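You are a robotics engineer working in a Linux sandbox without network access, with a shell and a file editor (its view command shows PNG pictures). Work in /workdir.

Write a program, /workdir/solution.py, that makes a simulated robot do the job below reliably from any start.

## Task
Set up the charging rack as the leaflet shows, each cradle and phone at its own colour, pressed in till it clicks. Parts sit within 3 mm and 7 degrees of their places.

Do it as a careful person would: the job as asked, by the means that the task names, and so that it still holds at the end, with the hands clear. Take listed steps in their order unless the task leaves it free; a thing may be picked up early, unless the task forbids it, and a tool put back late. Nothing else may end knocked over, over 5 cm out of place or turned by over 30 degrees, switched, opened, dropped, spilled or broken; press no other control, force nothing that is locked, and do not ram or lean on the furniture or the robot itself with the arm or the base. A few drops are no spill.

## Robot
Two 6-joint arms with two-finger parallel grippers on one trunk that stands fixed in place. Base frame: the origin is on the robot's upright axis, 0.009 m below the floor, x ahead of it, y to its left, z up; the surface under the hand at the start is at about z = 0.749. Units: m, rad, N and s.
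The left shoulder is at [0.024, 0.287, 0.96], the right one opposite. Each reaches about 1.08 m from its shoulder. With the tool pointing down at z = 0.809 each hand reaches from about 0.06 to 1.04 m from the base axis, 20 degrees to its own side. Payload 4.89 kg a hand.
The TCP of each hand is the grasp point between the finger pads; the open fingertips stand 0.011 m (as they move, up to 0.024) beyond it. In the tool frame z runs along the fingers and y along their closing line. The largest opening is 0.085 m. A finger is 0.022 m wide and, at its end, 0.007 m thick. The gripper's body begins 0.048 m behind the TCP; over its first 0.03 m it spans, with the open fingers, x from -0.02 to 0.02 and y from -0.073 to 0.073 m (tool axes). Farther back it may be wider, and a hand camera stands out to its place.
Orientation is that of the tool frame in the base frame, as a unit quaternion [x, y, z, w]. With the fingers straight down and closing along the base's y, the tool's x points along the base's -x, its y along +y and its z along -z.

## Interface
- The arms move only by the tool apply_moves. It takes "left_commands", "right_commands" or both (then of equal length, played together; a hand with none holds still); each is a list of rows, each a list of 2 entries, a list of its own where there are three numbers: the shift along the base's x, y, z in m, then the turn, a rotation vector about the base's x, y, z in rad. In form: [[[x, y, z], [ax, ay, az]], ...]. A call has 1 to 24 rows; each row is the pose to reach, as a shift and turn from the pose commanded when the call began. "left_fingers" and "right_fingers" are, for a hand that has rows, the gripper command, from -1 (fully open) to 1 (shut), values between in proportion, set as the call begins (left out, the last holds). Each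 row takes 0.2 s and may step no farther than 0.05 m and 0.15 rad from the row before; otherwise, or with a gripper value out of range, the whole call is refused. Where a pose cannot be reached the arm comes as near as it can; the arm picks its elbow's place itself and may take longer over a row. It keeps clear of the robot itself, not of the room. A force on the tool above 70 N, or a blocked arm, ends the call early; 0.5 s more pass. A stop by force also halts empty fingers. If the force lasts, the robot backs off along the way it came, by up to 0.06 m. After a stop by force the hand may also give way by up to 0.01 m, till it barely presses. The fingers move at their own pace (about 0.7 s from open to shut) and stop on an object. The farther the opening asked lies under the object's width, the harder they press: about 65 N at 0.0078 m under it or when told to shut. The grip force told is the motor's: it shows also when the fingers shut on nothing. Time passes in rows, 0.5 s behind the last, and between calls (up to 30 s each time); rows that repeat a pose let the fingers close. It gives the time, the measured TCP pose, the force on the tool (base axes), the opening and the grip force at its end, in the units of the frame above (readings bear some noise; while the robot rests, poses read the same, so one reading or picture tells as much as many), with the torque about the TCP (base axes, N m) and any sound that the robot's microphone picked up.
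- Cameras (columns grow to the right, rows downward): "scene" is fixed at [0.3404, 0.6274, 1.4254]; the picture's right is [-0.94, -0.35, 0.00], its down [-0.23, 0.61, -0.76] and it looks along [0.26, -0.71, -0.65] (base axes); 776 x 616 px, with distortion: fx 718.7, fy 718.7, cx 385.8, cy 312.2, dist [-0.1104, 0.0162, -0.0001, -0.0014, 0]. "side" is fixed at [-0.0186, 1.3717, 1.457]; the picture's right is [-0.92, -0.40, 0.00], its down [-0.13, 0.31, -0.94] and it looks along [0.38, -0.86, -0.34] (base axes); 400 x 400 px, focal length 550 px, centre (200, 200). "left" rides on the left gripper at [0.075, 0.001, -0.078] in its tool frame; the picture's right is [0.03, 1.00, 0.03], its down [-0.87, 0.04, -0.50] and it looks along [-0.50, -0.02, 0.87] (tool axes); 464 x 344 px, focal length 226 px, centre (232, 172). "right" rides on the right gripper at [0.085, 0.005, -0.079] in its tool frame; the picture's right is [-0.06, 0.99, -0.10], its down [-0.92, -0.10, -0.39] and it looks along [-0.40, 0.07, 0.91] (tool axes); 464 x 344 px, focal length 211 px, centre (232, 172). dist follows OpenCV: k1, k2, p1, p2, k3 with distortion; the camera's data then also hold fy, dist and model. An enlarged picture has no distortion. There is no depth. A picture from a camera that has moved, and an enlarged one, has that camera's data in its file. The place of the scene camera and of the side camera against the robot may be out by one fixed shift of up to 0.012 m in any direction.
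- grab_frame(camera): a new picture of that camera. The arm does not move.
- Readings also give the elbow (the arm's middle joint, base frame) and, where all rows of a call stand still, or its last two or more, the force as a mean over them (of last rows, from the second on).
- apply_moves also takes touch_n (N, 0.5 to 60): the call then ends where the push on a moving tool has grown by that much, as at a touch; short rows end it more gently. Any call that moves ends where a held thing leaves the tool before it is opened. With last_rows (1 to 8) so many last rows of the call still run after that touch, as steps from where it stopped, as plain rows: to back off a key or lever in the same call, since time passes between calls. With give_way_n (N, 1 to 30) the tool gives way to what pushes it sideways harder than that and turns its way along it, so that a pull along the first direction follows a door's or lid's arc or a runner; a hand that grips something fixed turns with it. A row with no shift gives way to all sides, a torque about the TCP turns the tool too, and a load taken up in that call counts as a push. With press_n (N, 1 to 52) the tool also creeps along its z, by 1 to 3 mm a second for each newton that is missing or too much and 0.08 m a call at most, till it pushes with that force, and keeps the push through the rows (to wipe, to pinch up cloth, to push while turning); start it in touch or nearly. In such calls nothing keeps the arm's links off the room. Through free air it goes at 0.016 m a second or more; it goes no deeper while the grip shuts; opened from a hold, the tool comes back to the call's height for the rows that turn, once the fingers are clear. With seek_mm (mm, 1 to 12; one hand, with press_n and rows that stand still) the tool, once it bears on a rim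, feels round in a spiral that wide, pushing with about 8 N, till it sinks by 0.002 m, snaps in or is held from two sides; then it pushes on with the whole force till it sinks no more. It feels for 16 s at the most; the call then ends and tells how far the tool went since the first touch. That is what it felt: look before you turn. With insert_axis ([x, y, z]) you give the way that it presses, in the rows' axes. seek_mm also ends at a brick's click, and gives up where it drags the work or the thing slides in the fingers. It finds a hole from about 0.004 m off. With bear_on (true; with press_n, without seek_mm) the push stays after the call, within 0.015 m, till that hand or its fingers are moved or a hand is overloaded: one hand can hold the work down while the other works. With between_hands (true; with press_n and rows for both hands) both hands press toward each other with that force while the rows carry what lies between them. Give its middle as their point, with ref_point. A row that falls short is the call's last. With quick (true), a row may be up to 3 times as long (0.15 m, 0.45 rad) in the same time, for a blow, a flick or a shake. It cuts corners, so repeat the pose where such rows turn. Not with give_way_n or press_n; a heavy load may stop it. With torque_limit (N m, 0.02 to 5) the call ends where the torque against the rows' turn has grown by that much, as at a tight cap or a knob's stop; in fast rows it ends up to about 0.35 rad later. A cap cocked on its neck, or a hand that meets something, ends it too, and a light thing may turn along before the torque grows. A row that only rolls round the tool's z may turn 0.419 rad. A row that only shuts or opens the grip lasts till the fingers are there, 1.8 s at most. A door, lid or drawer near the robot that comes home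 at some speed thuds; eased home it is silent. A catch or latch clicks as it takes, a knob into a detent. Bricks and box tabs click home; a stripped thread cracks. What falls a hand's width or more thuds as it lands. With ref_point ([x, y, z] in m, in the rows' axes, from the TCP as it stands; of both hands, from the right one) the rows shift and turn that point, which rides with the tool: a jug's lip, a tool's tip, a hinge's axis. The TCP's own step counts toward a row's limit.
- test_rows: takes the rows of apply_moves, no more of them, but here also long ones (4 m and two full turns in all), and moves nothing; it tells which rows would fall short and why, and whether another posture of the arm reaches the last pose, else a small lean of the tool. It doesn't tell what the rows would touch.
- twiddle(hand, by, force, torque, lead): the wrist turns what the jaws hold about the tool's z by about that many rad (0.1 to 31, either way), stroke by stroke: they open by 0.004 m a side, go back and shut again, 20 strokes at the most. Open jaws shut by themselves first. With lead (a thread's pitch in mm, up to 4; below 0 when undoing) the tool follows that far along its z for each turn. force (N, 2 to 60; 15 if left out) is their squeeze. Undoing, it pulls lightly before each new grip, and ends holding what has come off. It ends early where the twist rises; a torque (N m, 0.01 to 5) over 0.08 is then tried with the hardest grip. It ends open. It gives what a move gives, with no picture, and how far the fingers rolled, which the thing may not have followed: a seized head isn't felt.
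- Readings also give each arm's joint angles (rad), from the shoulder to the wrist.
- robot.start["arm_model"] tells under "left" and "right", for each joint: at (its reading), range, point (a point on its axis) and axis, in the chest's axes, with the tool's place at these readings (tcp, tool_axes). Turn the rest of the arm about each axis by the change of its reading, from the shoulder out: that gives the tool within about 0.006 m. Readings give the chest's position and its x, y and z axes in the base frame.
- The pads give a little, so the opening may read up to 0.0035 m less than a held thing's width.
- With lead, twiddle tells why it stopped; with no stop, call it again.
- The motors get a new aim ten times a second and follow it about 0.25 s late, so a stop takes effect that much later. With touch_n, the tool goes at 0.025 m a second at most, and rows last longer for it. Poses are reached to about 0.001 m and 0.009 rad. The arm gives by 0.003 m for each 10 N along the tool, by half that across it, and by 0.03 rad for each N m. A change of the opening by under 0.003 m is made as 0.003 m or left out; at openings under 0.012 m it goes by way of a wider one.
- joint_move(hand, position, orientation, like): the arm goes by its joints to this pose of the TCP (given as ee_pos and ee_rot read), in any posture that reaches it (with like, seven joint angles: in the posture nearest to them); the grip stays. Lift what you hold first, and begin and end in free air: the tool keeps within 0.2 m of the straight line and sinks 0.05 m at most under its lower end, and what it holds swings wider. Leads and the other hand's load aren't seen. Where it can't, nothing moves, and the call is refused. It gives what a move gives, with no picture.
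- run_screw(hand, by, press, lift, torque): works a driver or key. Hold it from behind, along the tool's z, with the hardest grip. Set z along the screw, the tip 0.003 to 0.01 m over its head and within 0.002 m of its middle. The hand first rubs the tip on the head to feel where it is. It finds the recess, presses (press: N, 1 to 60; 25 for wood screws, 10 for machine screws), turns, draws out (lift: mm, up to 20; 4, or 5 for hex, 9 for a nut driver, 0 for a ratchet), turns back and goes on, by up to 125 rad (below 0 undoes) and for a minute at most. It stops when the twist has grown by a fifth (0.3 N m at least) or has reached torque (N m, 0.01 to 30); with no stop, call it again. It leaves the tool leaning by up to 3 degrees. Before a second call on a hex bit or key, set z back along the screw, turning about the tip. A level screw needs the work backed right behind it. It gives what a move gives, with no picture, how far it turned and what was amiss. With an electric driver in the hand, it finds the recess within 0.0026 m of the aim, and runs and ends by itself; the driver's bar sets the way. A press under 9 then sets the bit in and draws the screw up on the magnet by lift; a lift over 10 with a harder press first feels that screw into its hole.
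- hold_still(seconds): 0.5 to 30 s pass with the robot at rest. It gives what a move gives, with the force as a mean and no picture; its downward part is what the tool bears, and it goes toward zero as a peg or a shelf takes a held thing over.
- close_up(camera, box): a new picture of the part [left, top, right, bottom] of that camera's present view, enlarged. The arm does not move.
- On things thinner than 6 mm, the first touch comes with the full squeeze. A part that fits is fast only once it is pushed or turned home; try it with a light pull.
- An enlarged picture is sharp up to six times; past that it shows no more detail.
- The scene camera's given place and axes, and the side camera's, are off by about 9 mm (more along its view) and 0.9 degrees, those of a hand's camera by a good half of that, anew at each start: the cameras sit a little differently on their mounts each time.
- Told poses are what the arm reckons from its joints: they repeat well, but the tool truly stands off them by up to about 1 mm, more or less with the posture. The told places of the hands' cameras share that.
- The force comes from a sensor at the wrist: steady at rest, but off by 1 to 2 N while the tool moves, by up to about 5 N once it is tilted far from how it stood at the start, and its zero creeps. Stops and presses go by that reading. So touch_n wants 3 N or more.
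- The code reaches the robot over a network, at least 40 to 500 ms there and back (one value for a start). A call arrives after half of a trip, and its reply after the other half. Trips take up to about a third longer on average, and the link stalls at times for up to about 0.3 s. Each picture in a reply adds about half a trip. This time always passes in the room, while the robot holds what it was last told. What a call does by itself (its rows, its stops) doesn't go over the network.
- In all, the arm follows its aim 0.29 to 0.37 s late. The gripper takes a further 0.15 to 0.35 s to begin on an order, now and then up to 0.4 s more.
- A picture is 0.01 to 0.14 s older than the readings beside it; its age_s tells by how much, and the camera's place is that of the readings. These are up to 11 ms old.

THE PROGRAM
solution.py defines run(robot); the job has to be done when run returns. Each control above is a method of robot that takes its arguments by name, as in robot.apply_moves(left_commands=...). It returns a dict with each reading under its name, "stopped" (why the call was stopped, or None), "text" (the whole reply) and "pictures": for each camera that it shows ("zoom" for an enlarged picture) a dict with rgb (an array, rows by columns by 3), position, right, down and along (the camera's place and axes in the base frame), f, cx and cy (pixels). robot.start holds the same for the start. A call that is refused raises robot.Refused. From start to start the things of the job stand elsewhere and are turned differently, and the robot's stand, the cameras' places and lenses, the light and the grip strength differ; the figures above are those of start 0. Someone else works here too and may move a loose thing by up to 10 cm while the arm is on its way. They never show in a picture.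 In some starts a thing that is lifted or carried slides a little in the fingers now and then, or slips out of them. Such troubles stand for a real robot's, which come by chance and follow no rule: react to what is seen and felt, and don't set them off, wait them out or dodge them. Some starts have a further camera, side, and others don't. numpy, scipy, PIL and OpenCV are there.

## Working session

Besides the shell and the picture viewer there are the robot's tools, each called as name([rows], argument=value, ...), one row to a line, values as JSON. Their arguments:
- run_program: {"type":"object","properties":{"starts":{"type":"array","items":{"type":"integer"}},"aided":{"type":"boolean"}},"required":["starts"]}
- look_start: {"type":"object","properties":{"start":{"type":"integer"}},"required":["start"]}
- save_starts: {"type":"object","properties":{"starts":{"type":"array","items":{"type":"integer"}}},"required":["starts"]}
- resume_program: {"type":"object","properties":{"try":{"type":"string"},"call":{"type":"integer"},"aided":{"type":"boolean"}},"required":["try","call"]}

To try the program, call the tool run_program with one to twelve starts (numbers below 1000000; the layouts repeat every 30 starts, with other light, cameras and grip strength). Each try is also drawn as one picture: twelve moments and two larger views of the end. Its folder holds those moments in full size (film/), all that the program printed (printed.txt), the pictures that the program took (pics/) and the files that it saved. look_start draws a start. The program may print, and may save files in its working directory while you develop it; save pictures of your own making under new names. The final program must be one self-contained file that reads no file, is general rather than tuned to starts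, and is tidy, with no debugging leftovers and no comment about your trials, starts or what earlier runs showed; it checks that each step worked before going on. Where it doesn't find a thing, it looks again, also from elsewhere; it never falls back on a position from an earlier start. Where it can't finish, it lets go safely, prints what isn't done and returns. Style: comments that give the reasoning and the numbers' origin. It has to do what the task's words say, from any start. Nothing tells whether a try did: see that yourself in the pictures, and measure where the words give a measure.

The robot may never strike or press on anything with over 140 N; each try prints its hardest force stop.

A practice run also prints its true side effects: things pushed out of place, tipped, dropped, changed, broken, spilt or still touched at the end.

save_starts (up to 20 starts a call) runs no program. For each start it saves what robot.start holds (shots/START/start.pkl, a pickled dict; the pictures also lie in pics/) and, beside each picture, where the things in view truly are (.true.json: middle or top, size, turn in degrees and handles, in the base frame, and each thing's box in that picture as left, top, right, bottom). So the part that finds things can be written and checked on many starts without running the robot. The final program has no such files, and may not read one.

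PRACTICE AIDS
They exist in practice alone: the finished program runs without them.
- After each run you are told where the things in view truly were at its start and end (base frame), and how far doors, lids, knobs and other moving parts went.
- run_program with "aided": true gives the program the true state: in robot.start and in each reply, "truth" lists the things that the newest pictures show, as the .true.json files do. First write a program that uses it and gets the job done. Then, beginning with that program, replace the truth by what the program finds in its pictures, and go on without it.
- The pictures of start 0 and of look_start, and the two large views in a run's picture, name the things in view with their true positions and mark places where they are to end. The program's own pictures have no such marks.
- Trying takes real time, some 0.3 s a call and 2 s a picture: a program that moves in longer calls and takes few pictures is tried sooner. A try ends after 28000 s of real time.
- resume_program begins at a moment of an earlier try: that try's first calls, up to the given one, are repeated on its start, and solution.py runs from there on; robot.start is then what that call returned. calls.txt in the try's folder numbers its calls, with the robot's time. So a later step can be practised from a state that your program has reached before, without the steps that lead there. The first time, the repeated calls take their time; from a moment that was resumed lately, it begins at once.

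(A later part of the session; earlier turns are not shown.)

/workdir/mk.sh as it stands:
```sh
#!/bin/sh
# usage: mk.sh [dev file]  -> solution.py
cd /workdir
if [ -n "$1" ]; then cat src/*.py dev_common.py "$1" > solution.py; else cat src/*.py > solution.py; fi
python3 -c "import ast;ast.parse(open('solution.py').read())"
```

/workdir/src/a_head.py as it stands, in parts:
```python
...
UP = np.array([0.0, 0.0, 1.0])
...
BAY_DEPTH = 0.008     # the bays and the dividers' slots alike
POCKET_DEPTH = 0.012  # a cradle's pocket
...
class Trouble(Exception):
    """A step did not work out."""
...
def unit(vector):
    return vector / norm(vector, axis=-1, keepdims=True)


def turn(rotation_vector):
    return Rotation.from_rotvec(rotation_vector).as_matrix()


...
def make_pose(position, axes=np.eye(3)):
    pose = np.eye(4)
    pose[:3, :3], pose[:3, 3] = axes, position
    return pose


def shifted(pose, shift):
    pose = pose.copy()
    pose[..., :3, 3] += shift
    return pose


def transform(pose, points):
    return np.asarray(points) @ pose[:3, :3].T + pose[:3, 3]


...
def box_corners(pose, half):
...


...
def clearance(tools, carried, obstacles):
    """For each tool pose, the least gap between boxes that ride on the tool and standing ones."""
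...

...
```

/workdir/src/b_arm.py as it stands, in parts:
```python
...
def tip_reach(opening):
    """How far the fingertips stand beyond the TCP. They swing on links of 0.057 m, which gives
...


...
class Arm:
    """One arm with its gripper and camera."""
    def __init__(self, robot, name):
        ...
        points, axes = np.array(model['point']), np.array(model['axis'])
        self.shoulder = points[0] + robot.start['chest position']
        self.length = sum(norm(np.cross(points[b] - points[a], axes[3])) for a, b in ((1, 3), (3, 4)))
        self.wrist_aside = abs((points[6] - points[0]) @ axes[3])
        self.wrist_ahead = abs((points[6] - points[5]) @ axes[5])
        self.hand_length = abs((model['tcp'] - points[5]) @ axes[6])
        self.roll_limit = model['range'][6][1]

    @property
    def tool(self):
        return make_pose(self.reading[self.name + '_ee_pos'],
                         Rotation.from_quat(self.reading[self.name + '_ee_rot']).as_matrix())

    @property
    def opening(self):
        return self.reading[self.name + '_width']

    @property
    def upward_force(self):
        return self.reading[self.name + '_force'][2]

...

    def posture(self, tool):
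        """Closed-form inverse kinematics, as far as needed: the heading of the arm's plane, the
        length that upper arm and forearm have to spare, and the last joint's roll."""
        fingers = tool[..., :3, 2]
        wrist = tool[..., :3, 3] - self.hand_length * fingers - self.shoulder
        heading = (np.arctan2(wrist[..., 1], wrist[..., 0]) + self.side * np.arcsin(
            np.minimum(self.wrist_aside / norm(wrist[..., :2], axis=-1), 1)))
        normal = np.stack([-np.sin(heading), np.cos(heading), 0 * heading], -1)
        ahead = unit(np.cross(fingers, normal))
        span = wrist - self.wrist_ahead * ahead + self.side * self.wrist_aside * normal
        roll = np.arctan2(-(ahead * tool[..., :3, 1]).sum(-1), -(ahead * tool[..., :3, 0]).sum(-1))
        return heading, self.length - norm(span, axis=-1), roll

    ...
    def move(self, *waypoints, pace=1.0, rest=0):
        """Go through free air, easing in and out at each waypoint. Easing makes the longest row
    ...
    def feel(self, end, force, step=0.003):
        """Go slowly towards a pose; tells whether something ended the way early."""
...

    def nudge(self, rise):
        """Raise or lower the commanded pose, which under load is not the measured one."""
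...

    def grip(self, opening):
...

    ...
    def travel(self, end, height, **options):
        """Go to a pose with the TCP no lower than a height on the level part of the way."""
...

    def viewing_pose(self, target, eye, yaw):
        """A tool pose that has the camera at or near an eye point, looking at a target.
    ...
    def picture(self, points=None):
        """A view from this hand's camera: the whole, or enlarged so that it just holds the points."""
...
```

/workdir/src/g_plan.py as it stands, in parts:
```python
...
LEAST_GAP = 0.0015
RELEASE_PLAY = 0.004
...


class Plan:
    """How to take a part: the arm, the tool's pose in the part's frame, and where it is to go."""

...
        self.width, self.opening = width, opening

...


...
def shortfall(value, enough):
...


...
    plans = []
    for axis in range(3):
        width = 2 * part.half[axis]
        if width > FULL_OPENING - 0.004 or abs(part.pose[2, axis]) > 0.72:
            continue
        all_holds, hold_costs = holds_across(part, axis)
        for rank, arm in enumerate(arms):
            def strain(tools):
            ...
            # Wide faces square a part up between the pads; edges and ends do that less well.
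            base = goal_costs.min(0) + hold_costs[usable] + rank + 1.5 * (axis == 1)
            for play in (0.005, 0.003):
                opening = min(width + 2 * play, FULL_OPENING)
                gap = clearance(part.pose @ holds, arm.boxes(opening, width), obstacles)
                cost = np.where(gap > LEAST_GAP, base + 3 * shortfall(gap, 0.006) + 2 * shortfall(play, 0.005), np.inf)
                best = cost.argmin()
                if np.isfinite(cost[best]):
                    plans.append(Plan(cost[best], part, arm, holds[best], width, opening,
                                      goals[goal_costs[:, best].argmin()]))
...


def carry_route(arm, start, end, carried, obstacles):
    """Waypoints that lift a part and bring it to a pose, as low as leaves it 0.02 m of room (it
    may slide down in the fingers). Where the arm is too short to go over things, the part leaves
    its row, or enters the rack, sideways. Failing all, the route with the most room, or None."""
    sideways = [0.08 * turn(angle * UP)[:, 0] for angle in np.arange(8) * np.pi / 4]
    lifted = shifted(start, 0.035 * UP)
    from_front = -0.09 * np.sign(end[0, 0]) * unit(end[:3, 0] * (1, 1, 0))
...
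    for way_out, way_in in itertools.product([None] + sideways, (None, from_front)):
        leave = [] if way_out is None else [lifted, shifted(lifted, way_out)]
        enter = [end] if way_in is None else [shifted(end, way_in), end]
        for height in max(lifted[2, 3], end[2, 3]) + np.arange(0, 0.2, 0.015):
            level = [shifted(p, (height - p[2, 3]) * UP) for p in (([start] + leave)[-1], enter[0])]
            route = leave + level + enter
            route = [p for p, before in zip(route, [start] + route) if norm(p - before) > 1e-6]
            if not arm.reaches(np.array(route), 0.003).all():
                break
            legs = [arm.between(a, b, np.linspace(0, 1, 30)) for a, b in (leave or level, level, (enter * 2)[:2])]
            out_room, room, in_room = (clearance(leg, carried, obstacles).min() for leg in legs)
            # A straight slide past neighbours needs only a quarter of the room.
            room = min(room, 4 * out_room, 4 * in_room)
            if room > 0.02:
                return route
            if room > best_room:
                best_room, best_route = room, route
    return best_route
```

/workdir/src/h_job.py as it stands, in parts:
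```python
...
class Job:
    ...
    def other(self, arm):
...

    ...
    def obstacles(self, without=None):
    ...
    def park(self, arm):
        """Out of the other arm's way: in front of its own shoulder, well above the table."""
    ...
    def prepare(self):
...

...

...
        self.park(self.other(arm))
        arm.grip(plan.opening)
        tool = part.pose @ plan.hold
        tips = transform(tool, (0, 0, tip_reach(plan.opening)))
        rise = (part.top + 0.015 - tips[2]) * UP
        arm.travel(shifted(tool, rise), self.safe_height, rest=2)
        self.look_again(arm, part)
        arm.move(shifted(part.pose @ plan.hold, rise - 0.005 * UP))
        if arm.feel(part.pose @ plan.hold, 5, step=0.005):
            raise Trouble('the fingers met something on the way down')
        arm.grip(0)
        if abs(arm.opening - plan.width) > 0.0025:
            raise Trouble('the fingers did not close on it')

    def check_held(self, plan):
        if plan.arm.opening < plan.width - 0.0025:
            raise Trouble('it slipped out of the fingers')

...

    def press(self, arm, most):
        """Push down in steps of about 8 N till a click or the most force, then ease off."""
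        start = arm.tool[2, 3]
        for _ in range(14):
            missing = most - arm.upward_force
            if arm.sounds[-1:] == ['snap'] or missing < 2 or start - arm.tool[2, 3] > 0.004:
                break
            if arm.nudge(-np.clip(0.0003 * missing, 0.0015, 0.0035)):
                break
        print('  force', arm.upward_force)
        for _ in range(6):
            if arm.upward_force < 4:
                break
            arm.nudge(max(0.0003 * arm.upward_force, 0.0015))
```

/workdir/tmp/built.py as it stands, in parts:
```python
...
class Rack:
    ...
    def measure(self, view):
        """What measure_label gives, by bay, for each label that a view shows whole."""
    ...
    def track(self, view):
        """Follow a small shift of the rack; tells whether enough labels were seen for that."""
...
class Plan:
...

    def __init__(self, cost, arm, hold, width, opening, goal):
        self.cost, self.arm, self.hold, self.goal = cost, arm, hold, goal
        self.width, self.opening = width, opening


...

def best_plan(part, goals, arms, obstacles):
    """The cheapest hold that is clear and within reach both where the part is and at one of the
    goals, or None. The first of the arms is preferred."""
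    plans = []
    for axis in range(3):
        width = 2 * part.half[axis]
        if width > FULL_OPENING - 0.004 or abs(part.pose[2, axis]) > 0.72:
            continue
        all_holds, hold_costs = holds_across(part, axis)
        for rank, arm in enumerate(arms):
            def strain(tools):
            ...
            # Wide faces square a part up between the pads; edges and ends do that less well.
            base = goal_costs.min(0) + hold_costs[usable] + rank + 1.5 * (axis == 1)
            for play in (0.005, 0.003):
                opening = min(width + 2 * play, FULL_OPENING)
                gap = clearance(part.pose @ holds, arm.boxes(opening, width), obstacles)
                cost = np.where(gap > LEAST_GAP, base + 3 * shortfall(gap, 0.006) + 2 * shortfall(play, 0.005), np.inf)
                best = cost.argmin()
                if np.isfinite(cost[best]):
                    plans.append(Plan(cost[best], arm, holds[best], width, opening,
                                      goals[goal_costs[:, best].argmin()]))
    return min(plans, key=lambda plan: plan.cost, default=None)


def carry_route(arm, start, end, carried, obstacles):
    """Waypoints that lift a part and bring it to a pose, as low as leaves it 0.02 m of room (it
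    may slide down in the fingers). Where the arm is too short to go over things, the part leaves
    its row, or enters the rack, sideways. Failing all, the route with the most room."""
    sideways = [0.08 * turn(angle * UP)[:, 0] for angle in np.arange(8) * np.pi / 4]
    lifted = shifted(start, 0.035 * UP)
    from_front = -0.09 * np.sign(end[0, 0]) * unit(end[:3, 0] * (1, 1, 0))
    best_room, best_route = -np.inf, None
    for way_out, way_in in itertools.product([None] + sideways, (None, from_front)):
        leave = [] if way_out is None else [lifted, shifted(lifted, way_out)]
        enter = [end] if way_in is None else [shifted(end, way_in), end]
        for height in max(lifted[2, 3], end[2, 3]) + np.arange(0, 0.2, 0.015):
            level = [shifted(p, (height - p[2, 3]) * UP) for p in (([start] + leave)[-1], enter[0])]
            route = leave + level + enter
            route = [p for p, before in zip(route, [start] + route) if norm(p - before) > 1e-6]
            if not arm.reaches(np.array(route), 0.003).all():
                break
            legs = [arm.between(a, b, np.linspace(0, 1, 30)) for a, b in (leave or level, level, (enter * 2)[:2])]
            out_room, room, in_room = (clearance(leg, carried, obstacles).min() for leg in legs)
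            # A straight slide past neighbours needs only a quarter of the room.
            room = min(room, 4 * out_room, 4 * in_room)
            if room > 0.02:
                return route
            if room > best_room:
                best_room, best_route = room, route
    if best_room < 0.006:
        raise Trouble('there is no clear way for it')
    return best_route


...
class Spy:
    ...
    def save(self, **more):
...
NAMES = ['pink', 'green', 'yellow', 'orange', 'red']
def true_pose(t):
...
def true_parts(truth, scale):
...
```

```bash
cd /workdir && python3 - <<'EOF'
s=open('src/a_head.py').read()
s=s.rstrip('\n')+'''


def first_hit(eye, points, boxes):
    """At what share of the way from an eye to each point the ray first meets a box, else inf."""
    share = np.full(points.shape[:-1], np.inf)
    for pose, half in boxes:
        start, ray = transform(inv(pose), eye), (points - eye) @ pose[:3, :3] + 1e-12
        middle, spread = -start / ray, half / np.abs(ray)
        enter, leave = (middle - spread).max(-1), (middle + spread).min(-1)
        share = np.where((0 < enter) & (enter < leave), np.minimum(share, enter), share)
    return share


'''
open('src/a_head.py','w').write(s)

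s=open('src/b_arm.py').read()
s=s.replace('''    def posture(self, tool):''','''    @property
    def standing_boxes(self):
        return [(self.tool @ pose, half) for pose, half in self.boxes(self.opening)]

    def posture(self, tool):''')
open('src/b_arm.py','w').write(s)

s=open('src/g_plan.py').read()
s=s.replace('''def best_plan(part, goals, arms, obstacles):
    """The cheapest hold that is clear and within reach both where the part is and at one of the
    goals, or None. The first of the arms is preferred."""''','''def plans_for(part, goals, arms, obstacles):
    """The cheapest holds, one for each arm, closing line and opening, that are clear and within
    reach both where the part is and at one of the goals. The first of the arms is preferred."""''')
s=s.replace("    return min(plans, key=lambda plan: plan.cost, default=None)","    return plans")
s=s.replace("plans.append(Plan(cost[best], arm,","plans.append(Plan(cost[best], part, arm,")
s=s.replace('''    def __init__(self, cost, arm, hold, width, opening, goal):
        self.cost, self.arm, self.hold, self.goal = cost, arm, hold, goal
        self.width, self.opening = width, opening
''','''    def __init__(self, cost, part, arm, hold, width, opening, goal):
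        self.cost, self.part, self.arm, self.hold, self.goal = cost, part, arm, hold, goal
        self.width, self.opening = width, opening

    def route(self, obstacles):
        """The tool's way from where it takes the part to where that hovers over its goal."""
        carried = self.arm.boxes(self.width) + [(inv(self.hold), self.part.half)]
        return carry_route(self.arm, self.part.pose @ self.hold,
                           shifted(self.goal @ self.hold, HOVER * UP), carried, obstacles)
''')
s=s.replace("RELEASE_PLAY = 0.004\n","RELEASE_PLAY = 0.004\nHOVER = 0.032  # over the seated pose; it leaves 0.02 m under a phone\n")
s=s.replace('''    if best_room < 0.006:
        raise Trouble('there is no clear way for it')
    return best_route''','''    return best_route''').replace("best_room, best_route = -np.inf, None","best_room, best_route = 0.006, None").replace("Failing all, the route with the most room.","Failing all, the route with the most room, or None.")
open('src/g_plan.py','w').write(s)

s=open('src/h_job.py').read()
s=s[:s.index("    def pick(self")]+'''    def next_plan(self, kind):
        """The plan and the seat for the next part of a kind. The rack is filled from the right,
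        which keeps the view of each seat free, unless that takes a much poorer hold."""
        arms = (self.left, self.right) if kind == 'divider' else (self.right, self.left)
        parts = [part for part in self.parts if part.kind == kind]
        free = sorted(set(range(len(parts))) - {part.place for part in parts})
        choices = []
        for part in parts:
            if part.place is None:
                index = free[0] if part.colour is None else part.colour
                seat = self.rack.seat(kind, index)
                goals = [seat] if kind == 'phone' else [seat, seat @ make_pose(0, turn(np.pi * UP))]
                choices += [(plan.cost + 1.2 * min(free.index(index), 1), plan, index)
                            for plan in plans_for(part, goals, arms, self.obstacles(part))]
        for _, plan, index in sorted(choices, key=lambda choice: choice[0]):
            if plan.route(self.obstacles(plan.part)):
                return plan, index
        raise Trouble('no %s can be taken to its seat' % kind)

    def pick(self, plan):
        arm, part = plan.arm, plan.part
        self.park(self.other(arm))
        arm.grip(plan.opening)
        tool = part.pose @ plan.hold
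        tips = transform(tool, (0, 0, tip_reach(plan.opening)))
        rise = (part.top + 0.015 - tips[2]) * UP
        arm.travel(shifted(tool, rise), self.safe_height, rest=2)
        self.look_again(arm, part)
        arm.move(shifted(part.pose @ plan.hold, rise - 0.005 * UP))
        if arm.feel(part.pose @ plan.hold, 5, step=0.005):
            raise Trouble('the fingers met something on the way down')
        arm.grip(0)
        if abs(arm.opening - plan.width) > 0.0025:
            raise Trouble('the fingers did not close on it')

    def check_held(self, plan):
        if plan.arm.opening < plan.width - 0.0025:
            raise Trouble('it slipped out of the fingers')

    def watch(self, plan):
        """A view of the held part by the free hand. A part slides along the pads, so the best eye
        looks along their closing line, with the part's corners and some labels in sight."""
        watcher, tool = self.other(plan.arm), plan.arm.tool
        corners = box_corners(tool @ inv(plan.hold), plan.part.half)
        labels = self.rack.labels + 0.001 * UP
        target = (2 * corners.mean(0) + labels[2]) / 3
        boxes = self.obstacles(plan.part) + plan.arm.standing_boxes
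        choices = []
        for bearing, height in itertools.product(np.radians([75, 55, 35]), np.radians([35, 45, 55])):
            way = turn((self.rack.yaw - watcher.side * bearing) * UP) @ (-np.cos(height), 0, np.sin(height))
            pose = watcher.viewing_pose(target, target + 0.28 * way, self.rack.yaw)
            eye = (pose @ watcher.mount)[:3, 3]
            corners_seen, labels_seen = ((first_hit(eye, marks, boxes) > 1).mean() for marks in (corners, labels))
            room = clearance(pose[None], watcher.boxes(watcher.opening), boxes)[0]
            choices.append((2 * corners_seen + 2 * min(labels_seen, 0.6) + abs(unit(eye - target) @ tool[:3, 1])
                            - 20 * shortfall(room, 0.03), pose))
        watcher.travel(max(choices, key=lambda choice: choice[0])[1], self.safe_height, rest=3)
        nearest = np.argsort(norm(labels - corners.mean(0), axis=1))[:3]
        return watcher.picture(np.vstack([box_corners(tool @ inv(plan.hold), plan.part.half + 0.015),
                                          box_corners(make_pose(labels[nearest].mean(0), self.rack.pose[:3, :3]), (0.015, 0.07, 0))]))

    def insert(self, plan, index):
        arm, part = plan.arm, plan.part
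        depth = part.scale * (POCKET_DEPTH if part.kind == 'phone' else BAY_DEPTH)
        way_round = inv(self.rack.seat(part.kind, index)) @ plan.goal
        arm.move(*plan.route(self.obstacles(part)), pace=0.8)
        for _ in range(4):
            self.check_held(plan)
            self.measure_held(plan)
            seated = self.rack.seat(part.kind, index) @ way_round @ plan.hold
            arm.sounds.clear()
            arm.move(shifted(seated, (depth + 0.008) * UP))
            arm.move(shifted(seated, (depth + 0.003) * UP))
            arm.feel(shifted(seated, -0.003 * UP), 7, step=0.002)
            proud = arm.tool[2, 3] - seated[2, 3]
            print('  proud %.1f' % (proud * 1000), arm.sounds)
            if proud < depth - 0.003:
                break
            arm.move(shifted(arm.tool, 0.02 * UP))
        else:
            raise Trouble('it does not go into its seat')
        self.press(arm, 12 if part.kind == 'divider' else 55)
        print('  pressed %.1f' % ((arm.tool[2, 3] - seated[2, 3]) * 1000), arm.sounds)
        arm.grip(plan.width + 2 * RELEASE_PLAY)
        part.pose, part.place = self.rack.seat(part.kind, index), index
        arm.move(shifted(arm.tool, 0.04 * UP))

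'''+s[s.index("    def press(self"):]
open('src/h_job.py','w').write(s)
EOF
cat > dev_aided.py <<'EOF'
class Aided(Job):
    def match(self, part, pose, truth):
        c = [t for t in truth or [] if t['name'] == ('grey' if part.colour is None else NAMES[part.colour]) + ' ' + part.kind]
        return min(c, key=lambda t: norm(t['centre'] - pose[:3, 3]), default=None)
    def refresh(self):
        self.spy.tag = 'scene'; self.spy.grab_frame(camera='scene'); truth = list(self.spy.truth)
        moved = []
        for p in self.parts:
            t = self.match(p, p.pose, truth)
            if t and norm(t['centre'] - p.pose[:3, 3]) < 0.003: truth.remove(t)
            else: moved.append(p)
        for p in moved:
            t = self.match(p, p.pose, truth)
            if t:
                print('   CHANGED', p, p.pose[:3, 3] * 1000, {k: t[k] for k in ('centre', 'yaw', 'tilt')}); truth.remove(t)
                p.pose = true_pose(t)
                if t['tilt'] > 8: p.place = p.colour if p.colour is not None else -1
    def look_again(self, arm, part):
        self.spy.tag = 'again'; self.spy.extra = dict(part=self.parts.index(part), parts=[(p.kind, p.colour, p.pose) for p in self.parts], rack=self.rack.pose)
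        arm.picture(box_corners(part.pose, part.half + 0.012))
        t = self.match(part, part.pose, self.spy.truth)
        if t is None or norm(t['centre'] - part.pose[:3, 3]) > 0.003:
            if t: raise Trouble('MOVED %s' % t)
            print('   not in truth')
    def measure_held(self, plan):
        part, arm = plan.part, plan.arm
        self.spy.extra = dict(part=self.parts.index(part), parts=[(p.kind, p.colour, p.pose) for p in self.parts], rack=self.rack.pose, hold=plan.hold, arm=arm.name)
        self.spy.tag = 'watch'; side = self.watch(plan); truth = self.spy.truth
        self.spy.tag = 'own'; own = arm.picture()
        before = self.rack.pose[:3, 3].copy()
        n = len(self.rack.measure(own)), len(self.rack.measure(side))
        ok = self.rack.track(own) or (self.rack.track(side) and 'side')
        pose = arm.tool @ inv(plan.hold)
        t = self.match(part, pose, truth + self.spy.truth)
        d = (t['centre'] - pose[:3, 3]) if t else np.zeros(3)
        print('  labels', n, ok, (self.rack.pose[:3, 3] - before) * 1000, 'held off', d @ pose[:3, :3] * 1000, t and t['tilt'], 'w %.1f' % (arm.opening * 1000))
        y = arm.tool[:3, 1]; d = d - y * (d @ y)
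        if norm(d) > 0.0012: plan.hold = inv(shifted(pose, d)) @ arm.tool
def run(robot):
    spy = Spy(robot); job = Aided(spy); job.spy = spy; t0 = time.time()
    try:
        spy.tag = 'cal'; job.prepare(); job.park(job.left); job.park(job.right)
        spy.tag = 'scene'; spy.grab_frame(camera='scene')
        seen = {(t['name'], tuple(t['centre'])): t for t in spy.truth + spy.start['truth']}
        job.parts = true_parts(seen.values(), job.rack.scale); print(len(job.parts))
        for kind in ('cradle', 'divider', 'phone'):
            for _ in range(9):
                if all(p.place is not None for p in job.parts if p.kind == kind): break
                try: plan, index = job.next_plan(kind)
                except Trouble as e: print('  TROUBLE', e); break
                print(spy.last['t'], plan.part, index, plan.arm.name, 'cost %.1f w %.1f tilt %.0f' % (plan.cost, plan.width * 1000, np.degrees(np.arccos(min(1, -plan.hold[2, 2])))))
                try:
                    job.pick(plan); job.insert(plan, index)
                except Trouble as e:
                    print('  TROUBLE', spy.last['t'], e, plan.arm.opening, plan.arm.tool[:3, 3] * 1000)
                    spy.tag = 'trouble'; plan.arm.picture()
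                    plan.arm.grip(plan.opening); plan.arm.move(shifted(plan.arm.tool, 0.04 * UP)); job.park(job.other(plan.arm)); job.park(plan.arm); job.refresh()
            job.park(job.other(plan.arm)); job.park(plan.arm); job.refresh()
    except Exception:
        traceback.print_exc(file=__import__('sys').stdout)
    print('real', time.time() - t0)
    spy.save(err={a.name: a.mount_error for a in (job.left, job.right)}, rack=job.rack and (job.mat, job.rack.scale))
EOF
./mk.sh dev_aided.py
```

```text
(no output)
```

run_program(starts=[1,14], aided=true)

```text
start 1: the program ran to its end; ended at 759 s after 439 calls; force stops 3, the hardest at 311 N; side effects: none; picture: runs/011_start1/film.png
truly, at the start (base frame, m): grey divider middle [0.536, 0.172, 0.767], turned 136.0 degrees; grey divider middle [0.594, 0.176, 0.767], turned 166.0 degrees; grey divider middle [0.637, 0.165, 0.767], turned 166.0 degrees; grey divider middle [0.692, 0.169, 0.767], turned 139.0 degrees; grey divider middle [0.722, 0.143, 0.767], turned 166.0 degrees; grey divider middle [0.738, 0.131, 0.767], turned 167.0 degrees; red cradle middle [0.48, -0.16, 0.75], turned -112.0 degrees; red phone middle [0.549, -0.269, 0.802], turned -58.0 degrees; orange cradle middle [0.49, -0.093, 0.75], turned 84.0 degrees; orange phone middle [0.651, -0.295, 0.802], turned -71.0 degrees; yellow cradle middle [0.532, 0.077, 0.75], turned -128.0 degrees; yellow phone middle [0.6, -0.282, 0.802], turned 166.0 degrees; green cradle middle [0.552, 0.015, 0.75], turned -109.0 degrees; green phone middle [0.504, -0.254, 0.802], turned 101.0 degrees; pink cradle middle [0.53, -0.028, 0.75], turned 80.0 degrees; pink phone middle [0.446, -0.243, 0.802], turned 166.0 degrees
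truly, at the end (base frame, m): grey divider middle [0.644, -0.183, 0.779], turned 76.0 degrees; grey divider middle [0.667, -0.093, 0.779], turned 75.0 degrees; grey divider middle [0.678, -0.049, 0.779], turned 75.0 degrees; grey divider middle [0.655, -0.138, 0.779], turned 75.0 degrees; grey divider middle [0.69, -0.004, 0.779], turned -105.0 degrees; grey divider middle [0.702, 0.041, 0.779], turned 76.0 degrees; red cradle middle [0.696, 0.018, 0.763], turned -104.0 degrees; red phone middle [0.696, 0.018, 0.826], turned -104.0 degrees; orange cradle middle [0.684, -0.026, 0.761], turned 75.0 degrees; orange phone middle [0.684, -0.026, 0.825], turned -105.0 degrees; yellow cradle middle [0.672, -0.071, 0.763], turned -105.0 degrees; yellow phone middle [0.672, -0.071, 0.826], turned -105.0 degrees; green cradle middle [0.661, -0.116, 0.763], turned -105.0 degrees; green phone middle [0.661, -0.116, 0.826], turned -105.0 degrees; pink cradle middle [0.649, -0.16, 0.763], turned 75.0 degrees; pink phone middle [0.649, -0.16, 0.826], turned -105.0 degrees
9 cradle for bay 5 from the right 4 right cost 1.3 w 23.1 tilt 30
  labels (3, 4) True [-0.4  0.1  0. ] held off [ 0.5  0.2 -0.2] 1 w 22.8
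  proud 7.1 []
  labels (3, 3) True [ 0.3 -0.3  0. ] held off [ 0.  -0.1 -0.7] 1 w 22.8
  proud 6.4 []
  labels (3, 3) True [-0.1  0.2  0. ] held off [ 0.9 -0.8 -0.8] 4 w 22.8
  proud 4.8 []
  labels (3, 3) True [ 0.1 -0.   0. ] held off [ 0.1 -0.5 -0.2] 6 w 22.8
  proud 4.4 []
  force 30.1
  pressed -3.9 []
   CHANGED cradle for bay 5 from the right [695.1  18.6 761.5] {'centre': [0.696, 0.018, 0.765], 'yaw': -105.0, 'tilt': 6}
321.3 divider 0 left cost -0.3 w 3.8 tilt 0
  labels (4, 4) True [ 0.3 -0.1  0. ] held off [ 0.5 -1.1 -0.1] 0 w 3.6
  proud 0.1 []
  force 10.6
  pressed -0.0 []
353.3 divider 1 left cost -0.3 w 3.8 tilt 0
  labels (5, 4) True [-0.  -0.1  0. ] held off [0.4 0.6 0.2] 0 w 3.6
  proud 0.2 []
  force 11.2
  pressed 0.1 []
389.6 divider 2 left cost -0.3 w 3.8 tilt 0
  labels (5, 5) True [-0.2 -0.1  0. ] held off [ 0.4  0.4 -0.9] 1 w 3.6
  proud 0.1 []
  force 11.7
  pressed -0.0 []
428.4 divider 3 left cost -0.3 w 3.8 tilt 0
  labels (5, 4) True [ 0.2 -0.   0. ] held off [-0.1  0.7  1.1] 0 w 3.6
  proud 0.8 []
  force 10.1
  pressed 0.8 []
465.9 divider 4 left cost 1.6 w 77.0 tilt 0
  labels (0, 3) side [-0.4  0.1  0. ] held off [ 0.2 -0.2  0.1] 0 w 76.9
  proud -0.4 []
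  force 10.3
  pressed -0.3 []
501.7 divider 5 left cost -0.3 w 3.8 tilt 0
  labels (4, 3) True [0.4 0.1 0. ] held off [-0.1  0.2 -0. ] 1 w 4.1
  proud -0.1 []
  force 12.8
  pressed -0.3 []
546.8 phone for bay 1 from the right 0 right cost -0.1 w 8.7 tilt 0
  labels (5, 3) True [-0.5  0.5  0. ] held off [-0.1 -0.1 -1. ] 0 w 8.8
  proud 3.1 []
  force 14.0
  pressed 2.0 ['snap']
583.6 phone for bay 2 from the right 1 right cost 0.8 w 8.7 tilt 0
  labels (0, 3) side [ 0.  -0.1  0. ] held off [ 0.5  1.2 -1.3] 0 w 8.8
  proud 1.6 []
  force 20.2
  pressed 0.3 ['snap']
625.7 phone for bay 3 from the right 2 right cost 0.0 w 8.7 tilt 0
  labels (5, 4) True [0.1 0.1 0. ] held off [0.4 0.3 0.7] 0 w 8.8
  proud 2.1 []
  force 19.2
  pressed 0.8 ['snap']
675.5 phone for bay 4 from the right 3 right cost -0.4 w 8.7 tilt 0
  labels (5, 5) True [0. 0. 0.] held off [0.3 1.4 0.4] 0 w 8.8
  proud 1.3 []
  force 19.3
  pressed 0.1 ['snap']
712.4 phone for bay 5 from the right 4 right cost -0.4 w 8.7 tilt 0
  labels (5, 5) True [ 0.1 -0.1  0. ] held off [ 0.4  1.2 -0.1] 0 w 8.8
  proud 2.2 []
  force 17.6
  pressed 0.9 ['snap']
real 721.9218289852142

start 14: the program ran to its end; ended at 987 s after 424 calls; force stops 0; side effects: none; picture: runs/011_start14/film.png
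truly, at the start (base frame, m): grey divider middle [0.739, 0.301, 0.775], turned -17.0 degrees; grey divider middle [0.76, 0.28, 0.775], turned 177.0 degrees; grey divider middle [0.822, 0.296, 0.775], turned -43.0 degrees; grey divider middle [0.869, 0.288, 0.775], turned -179.0 degrees; grey divider middle [0.91, 0.262, 0.775], turned -172.0 degrees; grey divider middle [0.94, 0.296, 0.775], turned 26.0 degrees; red cradle middle [0.73, -0.056, 0.758], turned -105.0 degrees; red phone middle [0.819, -0.145, 0.809], turned -58.0 degrees; orange cradle middle [0.732, 0.02, 0.758], turned 99.0 degrees; orange phone middle [0.922, -0.149, 0.809], turned -142.0 degrees; yellow cradle middle [0.736, 0.13, 0.758], turned -71.0 degrees; yellow phone middle [0.768, -0.143, 0.809], turned 178.0 degrees; green cradle middle [0.731, 0.191, 0.758], turned -96.0 degrees; green phone middle [0.706, -0.149, 0.809], turned 117.0 degrees; pink cradle middle [0.748, 0.085, 0.758], turned 110.0 degrees; pink phone middle [0.871, -0.147, 0.809], turned -2.0 degrees
truly, at the end (base frame, m): grey divider middle [0.903, 0.135, 0.786], turned -93.0 degrees; grey divider middle [0.901, 0.091, 0.786], turned 87.0 degrees; grey divider middle [0.757, 0.112, 0.775], turned -55.0 degrees; grey divider middle [0.898, 0.045, 0.786], turned -92.0 degrees; grey divider middle [0.897, 0.001, 0.786], turned -92.0 degrees; grey divider middle [0.894, -0.044, 0.786], turned 88.0 degrees; red cradle middle [0.903, 0.158, 0.77], turned -92.0 degrees; red phone middle [0.903, 0.158, 0.832], turned -92.0 degrees; orange cradle middle [0.901, 0.113, 0.77], turned 88.0 degrees; orange phone middle [0.901, 0.113, 0.832], turned -93.0 degrees; yellow cradle middle [0.9, 0.068, 0.77], turned -92.0 degrees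; yellow phone middle [0.9, 0.068, 0.832], turned -92.0 degrees; green cradle middle [0.898, 0.023, 0.77], turned -92.0 degrees; green phone middle [0.898, 0.023, 0.832], turned -93.0 degrees; pink cradle middle [0.896, -0.022, 0.77], turned 88.0 degrees; pink phone middle [0.896, -0.022, 0.832], turned -92.0 degrees
5 tilt 15
  labels (3, 3) True [ 0.  -0.1  0. ] held off [-1.   0.5 -0.1] 0 w 22.5
  proud 7.1 []
  labels (3, 3) True [-0.1  0.   0. ] held off [-1.1  1.4 -0.1] 0 w 22.5
  proud 0.9 []
  force 15.2
  pressed -0.5 ['snap']
385.8 divider 0 left cost 0.6 w 3.7 tilt 15
   STOP 404.7 stopped in row 13 (left hand): the held thing left the tool; the commanded pose is now the measured one
  TROUBLE 404.7 stopped in row 13 (left hand): the held thing left the tool; the commanded pose is now the measured one 0.0 [862.7  87.4 891.6]
   CHANGED divider [822. 296. 775.] {'centre': [0.756, 0.112, 0.775], 'yaw': -55.0, 'tilt': 180}
414.2 divider 0 left cost 0.7 w 3.7 tilt 15
  labels (4, 4) True [-0.  -0.1  0. ] held off [ 0.8 -1.5  0.1] 1 w 3.5
  proud -0.3 []
  force 12.5
  pressed -0.2 []
459.5 divider 1 left cost -0.0 w 3.7 tilt 15
  labels (5, 4) True [0.  0.1 0. ] held off [-1.   0.1 -0.3] 0 w 3.5
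  proud -0.0 []
  force 11.0
  pressed -0.0 []
510.3 divider 2 left cost -0.0 w 3.7 tilt 15
  labels (5, 5) True [-0.1 -0.   0. ] held off [-1.1  0.9  0.6] 0 w 3.5
  proud 7.0 []
  labels (5, 5) True [-0.   0.1  0. ] held off [-0.7  1.5  0.1] 1 w 3.5
  proud 0.1 []
  force 13.3
  pressed 0.0 []
574.2 divider 3 left cost 1.3 w 3.7 tilt 15
  labels (5, 3) True [0.1 0.1 0. ] held off [ 0.4 -0.3  0.8] 0 w 3.5
  proud -0.7 []
  force 14.4
  pressed -0.7 []
629.1 divider 4 left cost -0.1 w 3.7 tilt 15
  labels (4, 3) True [ 0.  -0.2  0. ] held off [-1.1 -0.1  0.9] 0 w 3.5
  proud -0.6 []
  force 13.3
  pressed -0.5 []
691.4 phone for bay 1 from the right 0 right cost 0.5 w 8.4 tilt 15
  labels (5, 3) True [0.4 0.1 0. ] held off [ 0.  -0.4  0.3] 0 w 8.5
  proud 0.9 []
  force 14.8
  pressed -0.4 ['snap']
739.2 phone for bay 2 from the right 1 right cost 1.2 w 8.4 tilt 15
  labels (5, 3) True [-0.1  0.   0. ] held off [-0.3 -0.4 -2.3] 0 w 8.5
  proud 4.2 []
  force 16.1
  pressed 2.9 ['snap']
800.8 phone for bay 3 from the right 2 left cost 1.4 w 8.4 tilt 15
  labels (5, 4) True [-0.1 -0.1  0. ] held off [-1.3  0.1 -0.2] 0 w 8.5
  proud 1.5 []
  force 13.5
  pressed 0.4 ['snap']
858.7 phone for bay 4 from the right 3 right cost 2.6 w 8.4 tilt 30
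  labels (2, 5) True [ 0.5 -0.6  0. ] held off [-0.6 -0.5 -1.5] 1 w 8.5
  proud 0.5 []
  force 18.3
  pressed -0.7 ['snap']
918.8 phone for bay 5 from the right 4 left cost 3.8 w 60.0 tilt 30
  labels (0, 3) side [-0.5  0.5  0. ] held off [ 0.3  0.3 -0.9] 1 w 60.0
  proud 1.5 []
  force 16.4
  pressed 0.1 ['snap']
real 808.6330287456512
```

```bash
cd /workdir && head -50 runs/011_start1/printed.txt | cut -c1-260; echo; head -42 runs/011_start14/printed.txt | cut -c1-200
```

```text
16
79.5 cradle for bay 1 from the right 0 right cost 0.2 w 23.1 tilt 0
  labels (4, 3) True [0.1 0.  0. ] held off [0.7 0.9 0.1] 0 w 22.8
  proud 6.0 []
  labels (4, 3) True [ 0.3 -0.2  0. ] held off [0.2 0.4 0.5] 3 w 22.8
  proud 5.0 []
  labels (4, 3) True [-0.2  0.3  0. ] held off [0.1 1.2 0.5] 3 w 22.8
  proud 1.4 []
   STOP 121.4 stopped in row 1 (right hand): the force on the tool passed its limit at 311 N (the readings are from after the stop); the commanded pose is now the measured one
  force 7.8
  pressed 3.6 []
125.3 cradle for bay 2 from the right 1 right cost 0.6 w 23.1 tilt 0
  labels (5, 3) True [-0.9  0.3  0. ] held off [ 0.2 -0.7 -0.6] 1 w 22.8
  proud 3.3 []
   STOP 158.7 stopped in row 2 (right hand): the force on the tool passed its limit at 110 N (the readings are from after the stop); the commanded pose is now the measured one
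  force 1.7
  pressed -4.0 []
161.4 cradle for bay 3 from the right 2 right cost -0.3 w 23.1 tilt 0
  labels (5, 4) True [ 0.3 -0.   0. ] held off [ 0.  -0.4 -0.6] 0 w 22.8
  proud 1.4 []
   STOP 194.8 stopped in row 2 (right hand): the force on the tool passed its limit at 110 N (the readings are from after the stop); the commanded pose is now the measured one
  force 1.5
  pressed -4.3 []
197.5 cradle for bay 4 from the right 3 right cost -0.4 w 23.1 tilt 0
  TROUBLE 208.3 MOVED {'name': 'orange cradle', 'centre': [0.549, -0.047, 0.75], 'size': [0.023, 0.077, 0.023], 'yaw': 84.0, 'tilt': 0, 'foot_top_z': [0.738, 0.761]} 0.0344 [490.  -93.4 800.2]
   CHANGED cradle for bay 4 from the right [490. -93. 750.] {'centre': [0.549, -0.047, 0.75], 'yaw': 84.0, 'tilt': 0}
214.5 cradle for bay 4 from the right 3 right cost -0.4 w 23.1 tilt 0
  labels (4, 5) True [-0.1  0.3  0. ] held off [ 0.   0.2 -0.7] 1 w 22.8
  proud 2.0 []
  force 35.8
   HEARD 245.7 pop
  pressed -4.0 ['snap', 'pop']
250.9 cradle for bay 5 from the right 4 right cost 1.3 w 23.1 tilt 30
  labels (3, 4) True [-0.4  0.1  0. ] held off [ 0.5  0.2 -0.2] 1 w 22.8
  proud 7.1 []
  labels (3, 3) True [ 0.3 -0.3  0. ] held off [ 0.  -0.1 -0.7] 1 w 22.8
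  proud 6.4 []
  labels (3, 3) True [-0.1  0.2  0. ] held off [ 0.9 -0.8 -0.8] 4 w 22.8
  proud 4.8 []
  labels (3, 3) True [ 0.1 -0.   0. ] held off [ 0.1 -0.5 -0.2] 6 w 22.8
  proud 4.4 []
  force 30.1
  pressed -3.9 []
   CHANGED cradle for bay 5 from the right [695.1  18.6 761.5] {'centre': [0.696, 0.018, 0.765], 'yaw': -105.0, 'tilt': 6}
321.3 divider 0 left cost -0.3 w 3.8 tilt 0
  labels (4, 4) True [ 0.3 -0.1  0. ] held off [ 0.5 -1.1 -0.1] 0 w 3.6
  proud 0.1 []
  force 10.6
  pressed -0.0 []
353.3 divider 1 left cost -0.3 w 3.8 tilt 0

16
103.6 cradle for bay 1 from the right 0 right cost 0.5 w 22.5 tilt 15
  labels (3, 3) True [ 0.1 -0.1  0. ] held off [ 0.8  0.3 -0.7] 1 w 22.5
  proud 1.3 []
  force 22.8
  pressed -0.1 ['snap']
153.0 cradle for bay 2 from the right 1 right cost 0.2 w 22.5 tilt 15
  labels (4, 3) True [0.1 0.1 0. ] held off [-0.4 -0.2 -0.1] 0 w 22.5
  proud 1.1 []
  force 22.0
  pressed -0.0 ['snap']
202.3 cradle for bay 3 from the right 2 right cost 0.7 w 22.5 tilt 30
  labels (4, 4) True [0.1 0.1 0. ] held off [-0.8  0.6  0.2] 1 w 22.5
  proud 0.4 []
  force 34.8
  pressed -0.9 ['snap']
255.5 cradle for bay 4 from the right 3 left cost 0.9 w 22.5 tilt 15
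  labels (4, 3) True [0.4 0.1 0. ] held off [ 0.3 -0.7 -0.7] 1 w 22.5
  proud 1.4 []
  force 22.2
  pressed 0.1 ['snap']
312.9 cradle for bay 5 from the right 4 left cost 0.8 w 22.5 tilt 15
  labels (3, 3) True [ 0.  -0.1  0. ] held off [-1.   0.5 -0.1] 0 w 22.5
  proud 7.1 []
  labels (3, 3) True [-0.1  0.   0. ] held off [-1.1  1.4 -0.1] 0 w 22.5
  proud 0.9 []
  force 15.2
  pressed -0.5 ['snap']
385.8 divider 0 left cost 0.6 w 3.7 tilt 15
   STOP 404.7 stopped in row 13 (left hand): the held thing left the tool; the commanded pose is now the measured one
  TROUBLE 404.7 stopped in row 13 (left hand): the held thing left the tool; the commanded pose is now the measured one 0.0 [862.7  87.4 891.6]
   CHANGED divider [822. 296. 775.] {'centre': [0.756, 0.112, 0.775], 'yaw': -55.0, 'tilt': 180}
414.2 divider 0 left cost 0.7 w 3.7 tilt 15
  labels (4, 4) True [-0.  -0.1  0. ] held off [ 0.8 -1.5  0.1] 1 w 3.5
  proud -0.3 []
  force 12.5
  pressed -0.2 []
459.5 divider 1 left cost -0.0 w 3.7 tilt 15
  labels (5, 4) True [0.  0.1 0. ] held off [-1.   0.1 -0.3] 0 w 3.5
  proud -0.0 []
  force 11.0
  pressed -0.0 []
```

View /workdir/runs/011_start1/film.png

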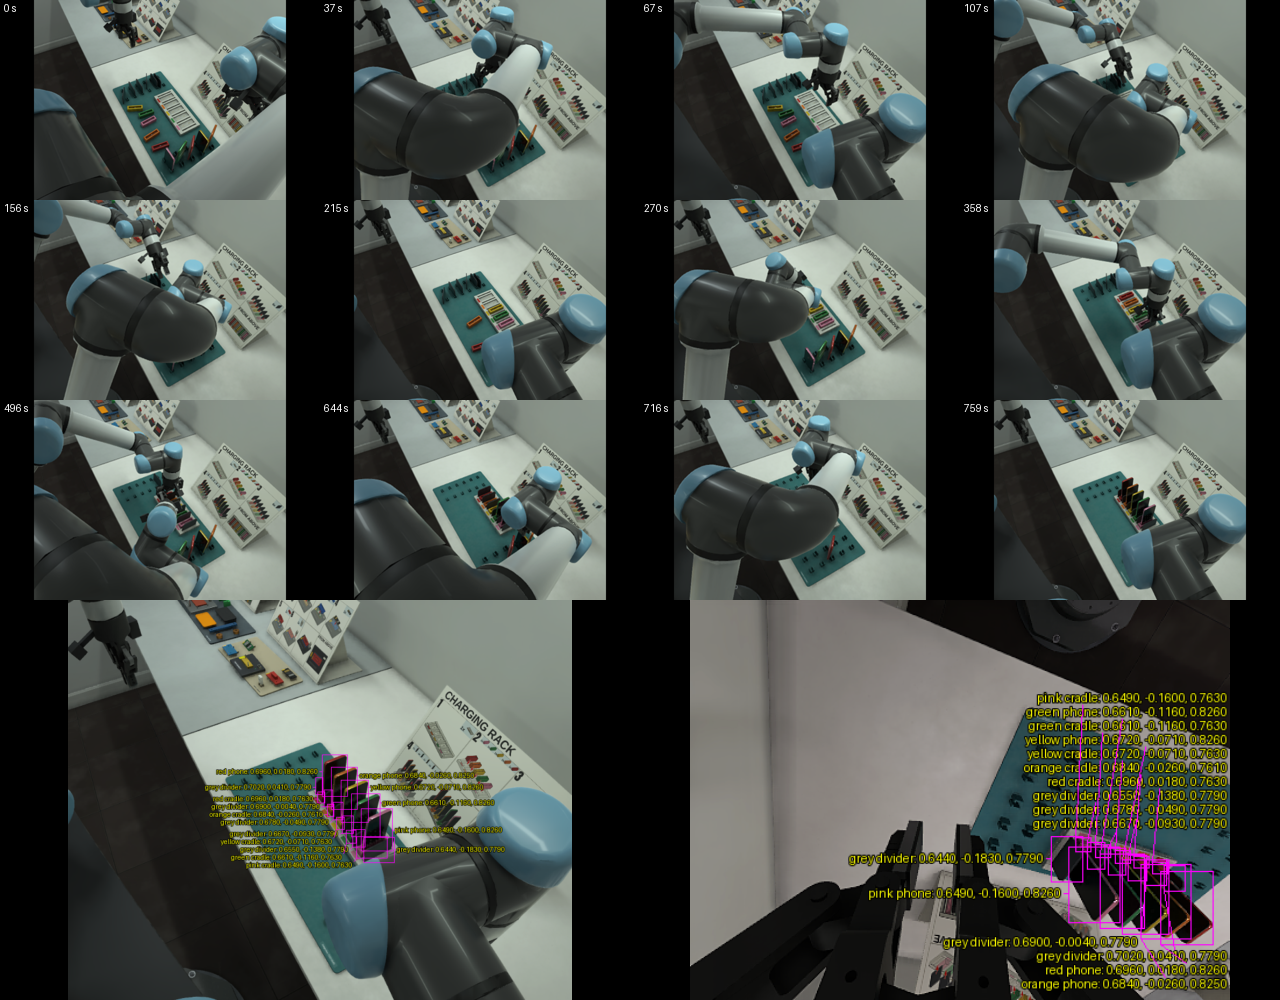

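```bash
cd /workdir && awk '$2>178 && $2<198' runs/011_start1/calls.txt
cat > dev_press.py <<'EOF'
def run(robot):
    spy = Spy(robot); arm = Arm.__new__(Arm); arm.robot = spy; arm.name = 'right'; arm.side = -1; arm.reading = robot.start; arm.sounds = []
    arm.shoulder = np.array([0.024, -0.287, 0.96]); arm.length = 0.8172; arm.wrist_aside = 0.1333; arm.wrist_ahead = 0.0997; arm.hand_length = 0.25; arm.roll_limit = 3
    z0 = arm.tool[2, 3]; tip0 = z0 - tip_reach(0.023)
    print('start', z0, arm.upward_force, arm.opening)
    arm.grip(0.031); print('open', arm.tool[2, 3] - z0)
    arm.move(shifted(arm.tool, 0.024 * UP)); arm.grip(0.012)
    top = tip0 + 0.012
    arm.feel(shifted(arm.tool, -0.02 * UP), 5, step=0.002)
    z1 = arm.tool[2, 3]
    print('touch', (z1 - tip_reach(arm.opening) - top) * 1000, arm.upward_force, arm.opening)
    for k in range(20):
        s = arm.nudge(-0.002)
        print(k, (arm.tool[:3, 3] - [0, 0, z1]) * 1000, arm.reading['right_force'], arm.opening, arm.sounds, s)
        if arm.sounds or s or arm.upward_force > 58: break
    arm.nudge(0.03)
    spy.grab_frame(camera='right'); print([t for t in spy.truth if 'yellow cradle' in t['name']], arm.sounds)
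EOF
./mk.sh dev_press.py
```

```text
105 179.1 s apply_moves
106 184.0 s apply_moves
107 184.0 s close_up
108 184.1 s grab_frame
109 185.1 s apply_moves
110 185.9 s apply_moves
111 187.9 s apply_moves
112 189.0 s apply_moves
113 190.1 s apply_moves
114 191.2 s apply_moves
115 192.2 s apply_moves
116 193.3 s apply_moves
117 194.8 s apply_moves
118 196.5 s apply_moves
119 197.5 s apply_moves
```

resume_program(try="011_start1", call=111, aided=true)

```text
start 1: the program ran to its end; ended at 208 s after 17 calls; force stops 2, the hardest at 311 N; side effects: the hand isn't clear of dk cradle yellow; picture: runs/012_start1/film.png
truly, at the start (base frame, m): grey divider middle [0.536, 0.172, 0.767], turned 136.0 degrees; grey divider middle [0.594, 0.176, 0.767], turned 166.0 degrees; grey divider middle [0.637, 0.165, 0.767], turned 166.0 degrees; grey divider middle [0.692, 0.169, 0.767], turned 139.0 degrees; grey divider middle [0.722, 0.143, 0.767], turned 166.0 degrees; grey divider middle [0.738, 0.131, 0.767], turned 167.0 degrees; red cradle middle [0.48, -0.16, 0.75], turned -112.0 degrees; red phone middle [0.549, -0.269, 0.802], turned -58.0 degrees; orange cradle middle [0.49, -0.093, 0.75], turned 84.0 degrees; orange phone middle [0.651, -0.295, 0.802], turned -71.0 degrees; yellow cradle middle [0.532, 0.077, 0.75], turned -128.0 degrees; yellow phone middle [0.6, -0.282, 0.802], turned 166.0 degrees; green cradle middle [0.552, 0.015, 0.75], turned -109.0 degrees; green phone middle [0.504, -0.254, 0.802], turned 101.0 degrees; pink cradle middle [0.53, -0.028, 0.75], turned 80.0 degrees; pink phone middle [0.446, -0.243, 0.802], turned 166.0 degrees
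truly, at the end (base frame, m): grey divider middle [0.537, 0.172, 0.767], turned 136.0 degrees; grey divider middle [0.594, 0.176, 0.767], turned 166.0 degrees; grey divider middle [0.637, 0.165, 0.767], turned 166.0 degrees; grey divider middle [0.692, 0.169, 0.767], turned 139.0 degrees; grey divider middle [0.723, 0.144, 0.767], turned 166.0 degrees; grey divider middle [0.738, 0.132, 0.767], turned 167.0 degrees; red cradle middle [0.48, -0.16, 0.75], turned -112.0 degrees; red phone middle [0.549, -0.269, 0.802], turned -58.0 degrees; orange cradle middle [0.49, -0.093, 0.75], turned 84.0 degrees; orange phone middle [0.652, -0.295, 0.802], turned -71.0 degrees; yellow cradle middle [0.673, -0.072, 0.761], turned -105.0 degrees; yellow phone middle [0.6, -0.282, 0.802], turned 166.0 degrees; green cradle middle [0.661, -0.116, 0.763], turned -104.0 degrees; green phone middle [0.504, -0.254, 0.802], turned 101.0 degrees; pink cradle middle [0.649, -0.161, 0.763], turned 76.0 degrees; pink phone middle [0.447, -0.243, 0.802], turned 166.0 degrees
start 0.7868 0.9 0.0228
open 9.999999999998899e-05
touch -1.1630541948280948 0.2 0.012
0 [671.6 -71.1  -0.1] [-0.8, 0.4, 4.0] 0.012 [] None
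1 [671.8 -71.1  -0.2] [-1.8, -0.4, 8.4] 0.0125 [] None
2 [672.  -71.2  -0.3] [-2.4, -1.0, 12.1] 0.0125 [] None
3 [672.3 -71.2  -0.3] [-4.1, -1.3, 16.6] 0.0125 [] None
4 [672.3 -71.1  -0.4] [-5.3, -1.6, 20.9] 0.0127 [] None
5 [672.4 -70.9  -0.5] [-6.7, -2.2, 25.2] 0.0132 [] None
6 [672.5 -70.8  -0.5] [-7.1, -2.4, 27.4] 0.0136 [] None
7 [672.5 -70.7  -0.6] [-8.2, -2.7, 31.8] 0.014 [] None
8 [672.7 -70.2  -0.6] [-9.5, -3.1, 35.6] 0.0144 [] None
9 [672.6 -70.4  -0.7] [-8.3, -2.0, 39.5] 0.0144 [] None
10 [672.3 -70.7  -1.6] [-9.9, -2.9, 42.3] 0.0144 ['snap'] None
   STOP 208.0 stopped in row 2 (right hand): the held thing left the tool; the commanded pose is now the measured one
[{'name': 'yellow cradle', 'centre': [0.673, -0.072, 0.761], 'size': [0.023, 0.077, 0.023], 'yaw': -105.0, 'tilt': 0, 'foot_top_z': [0.75, 0.773]}] ['snap']
```

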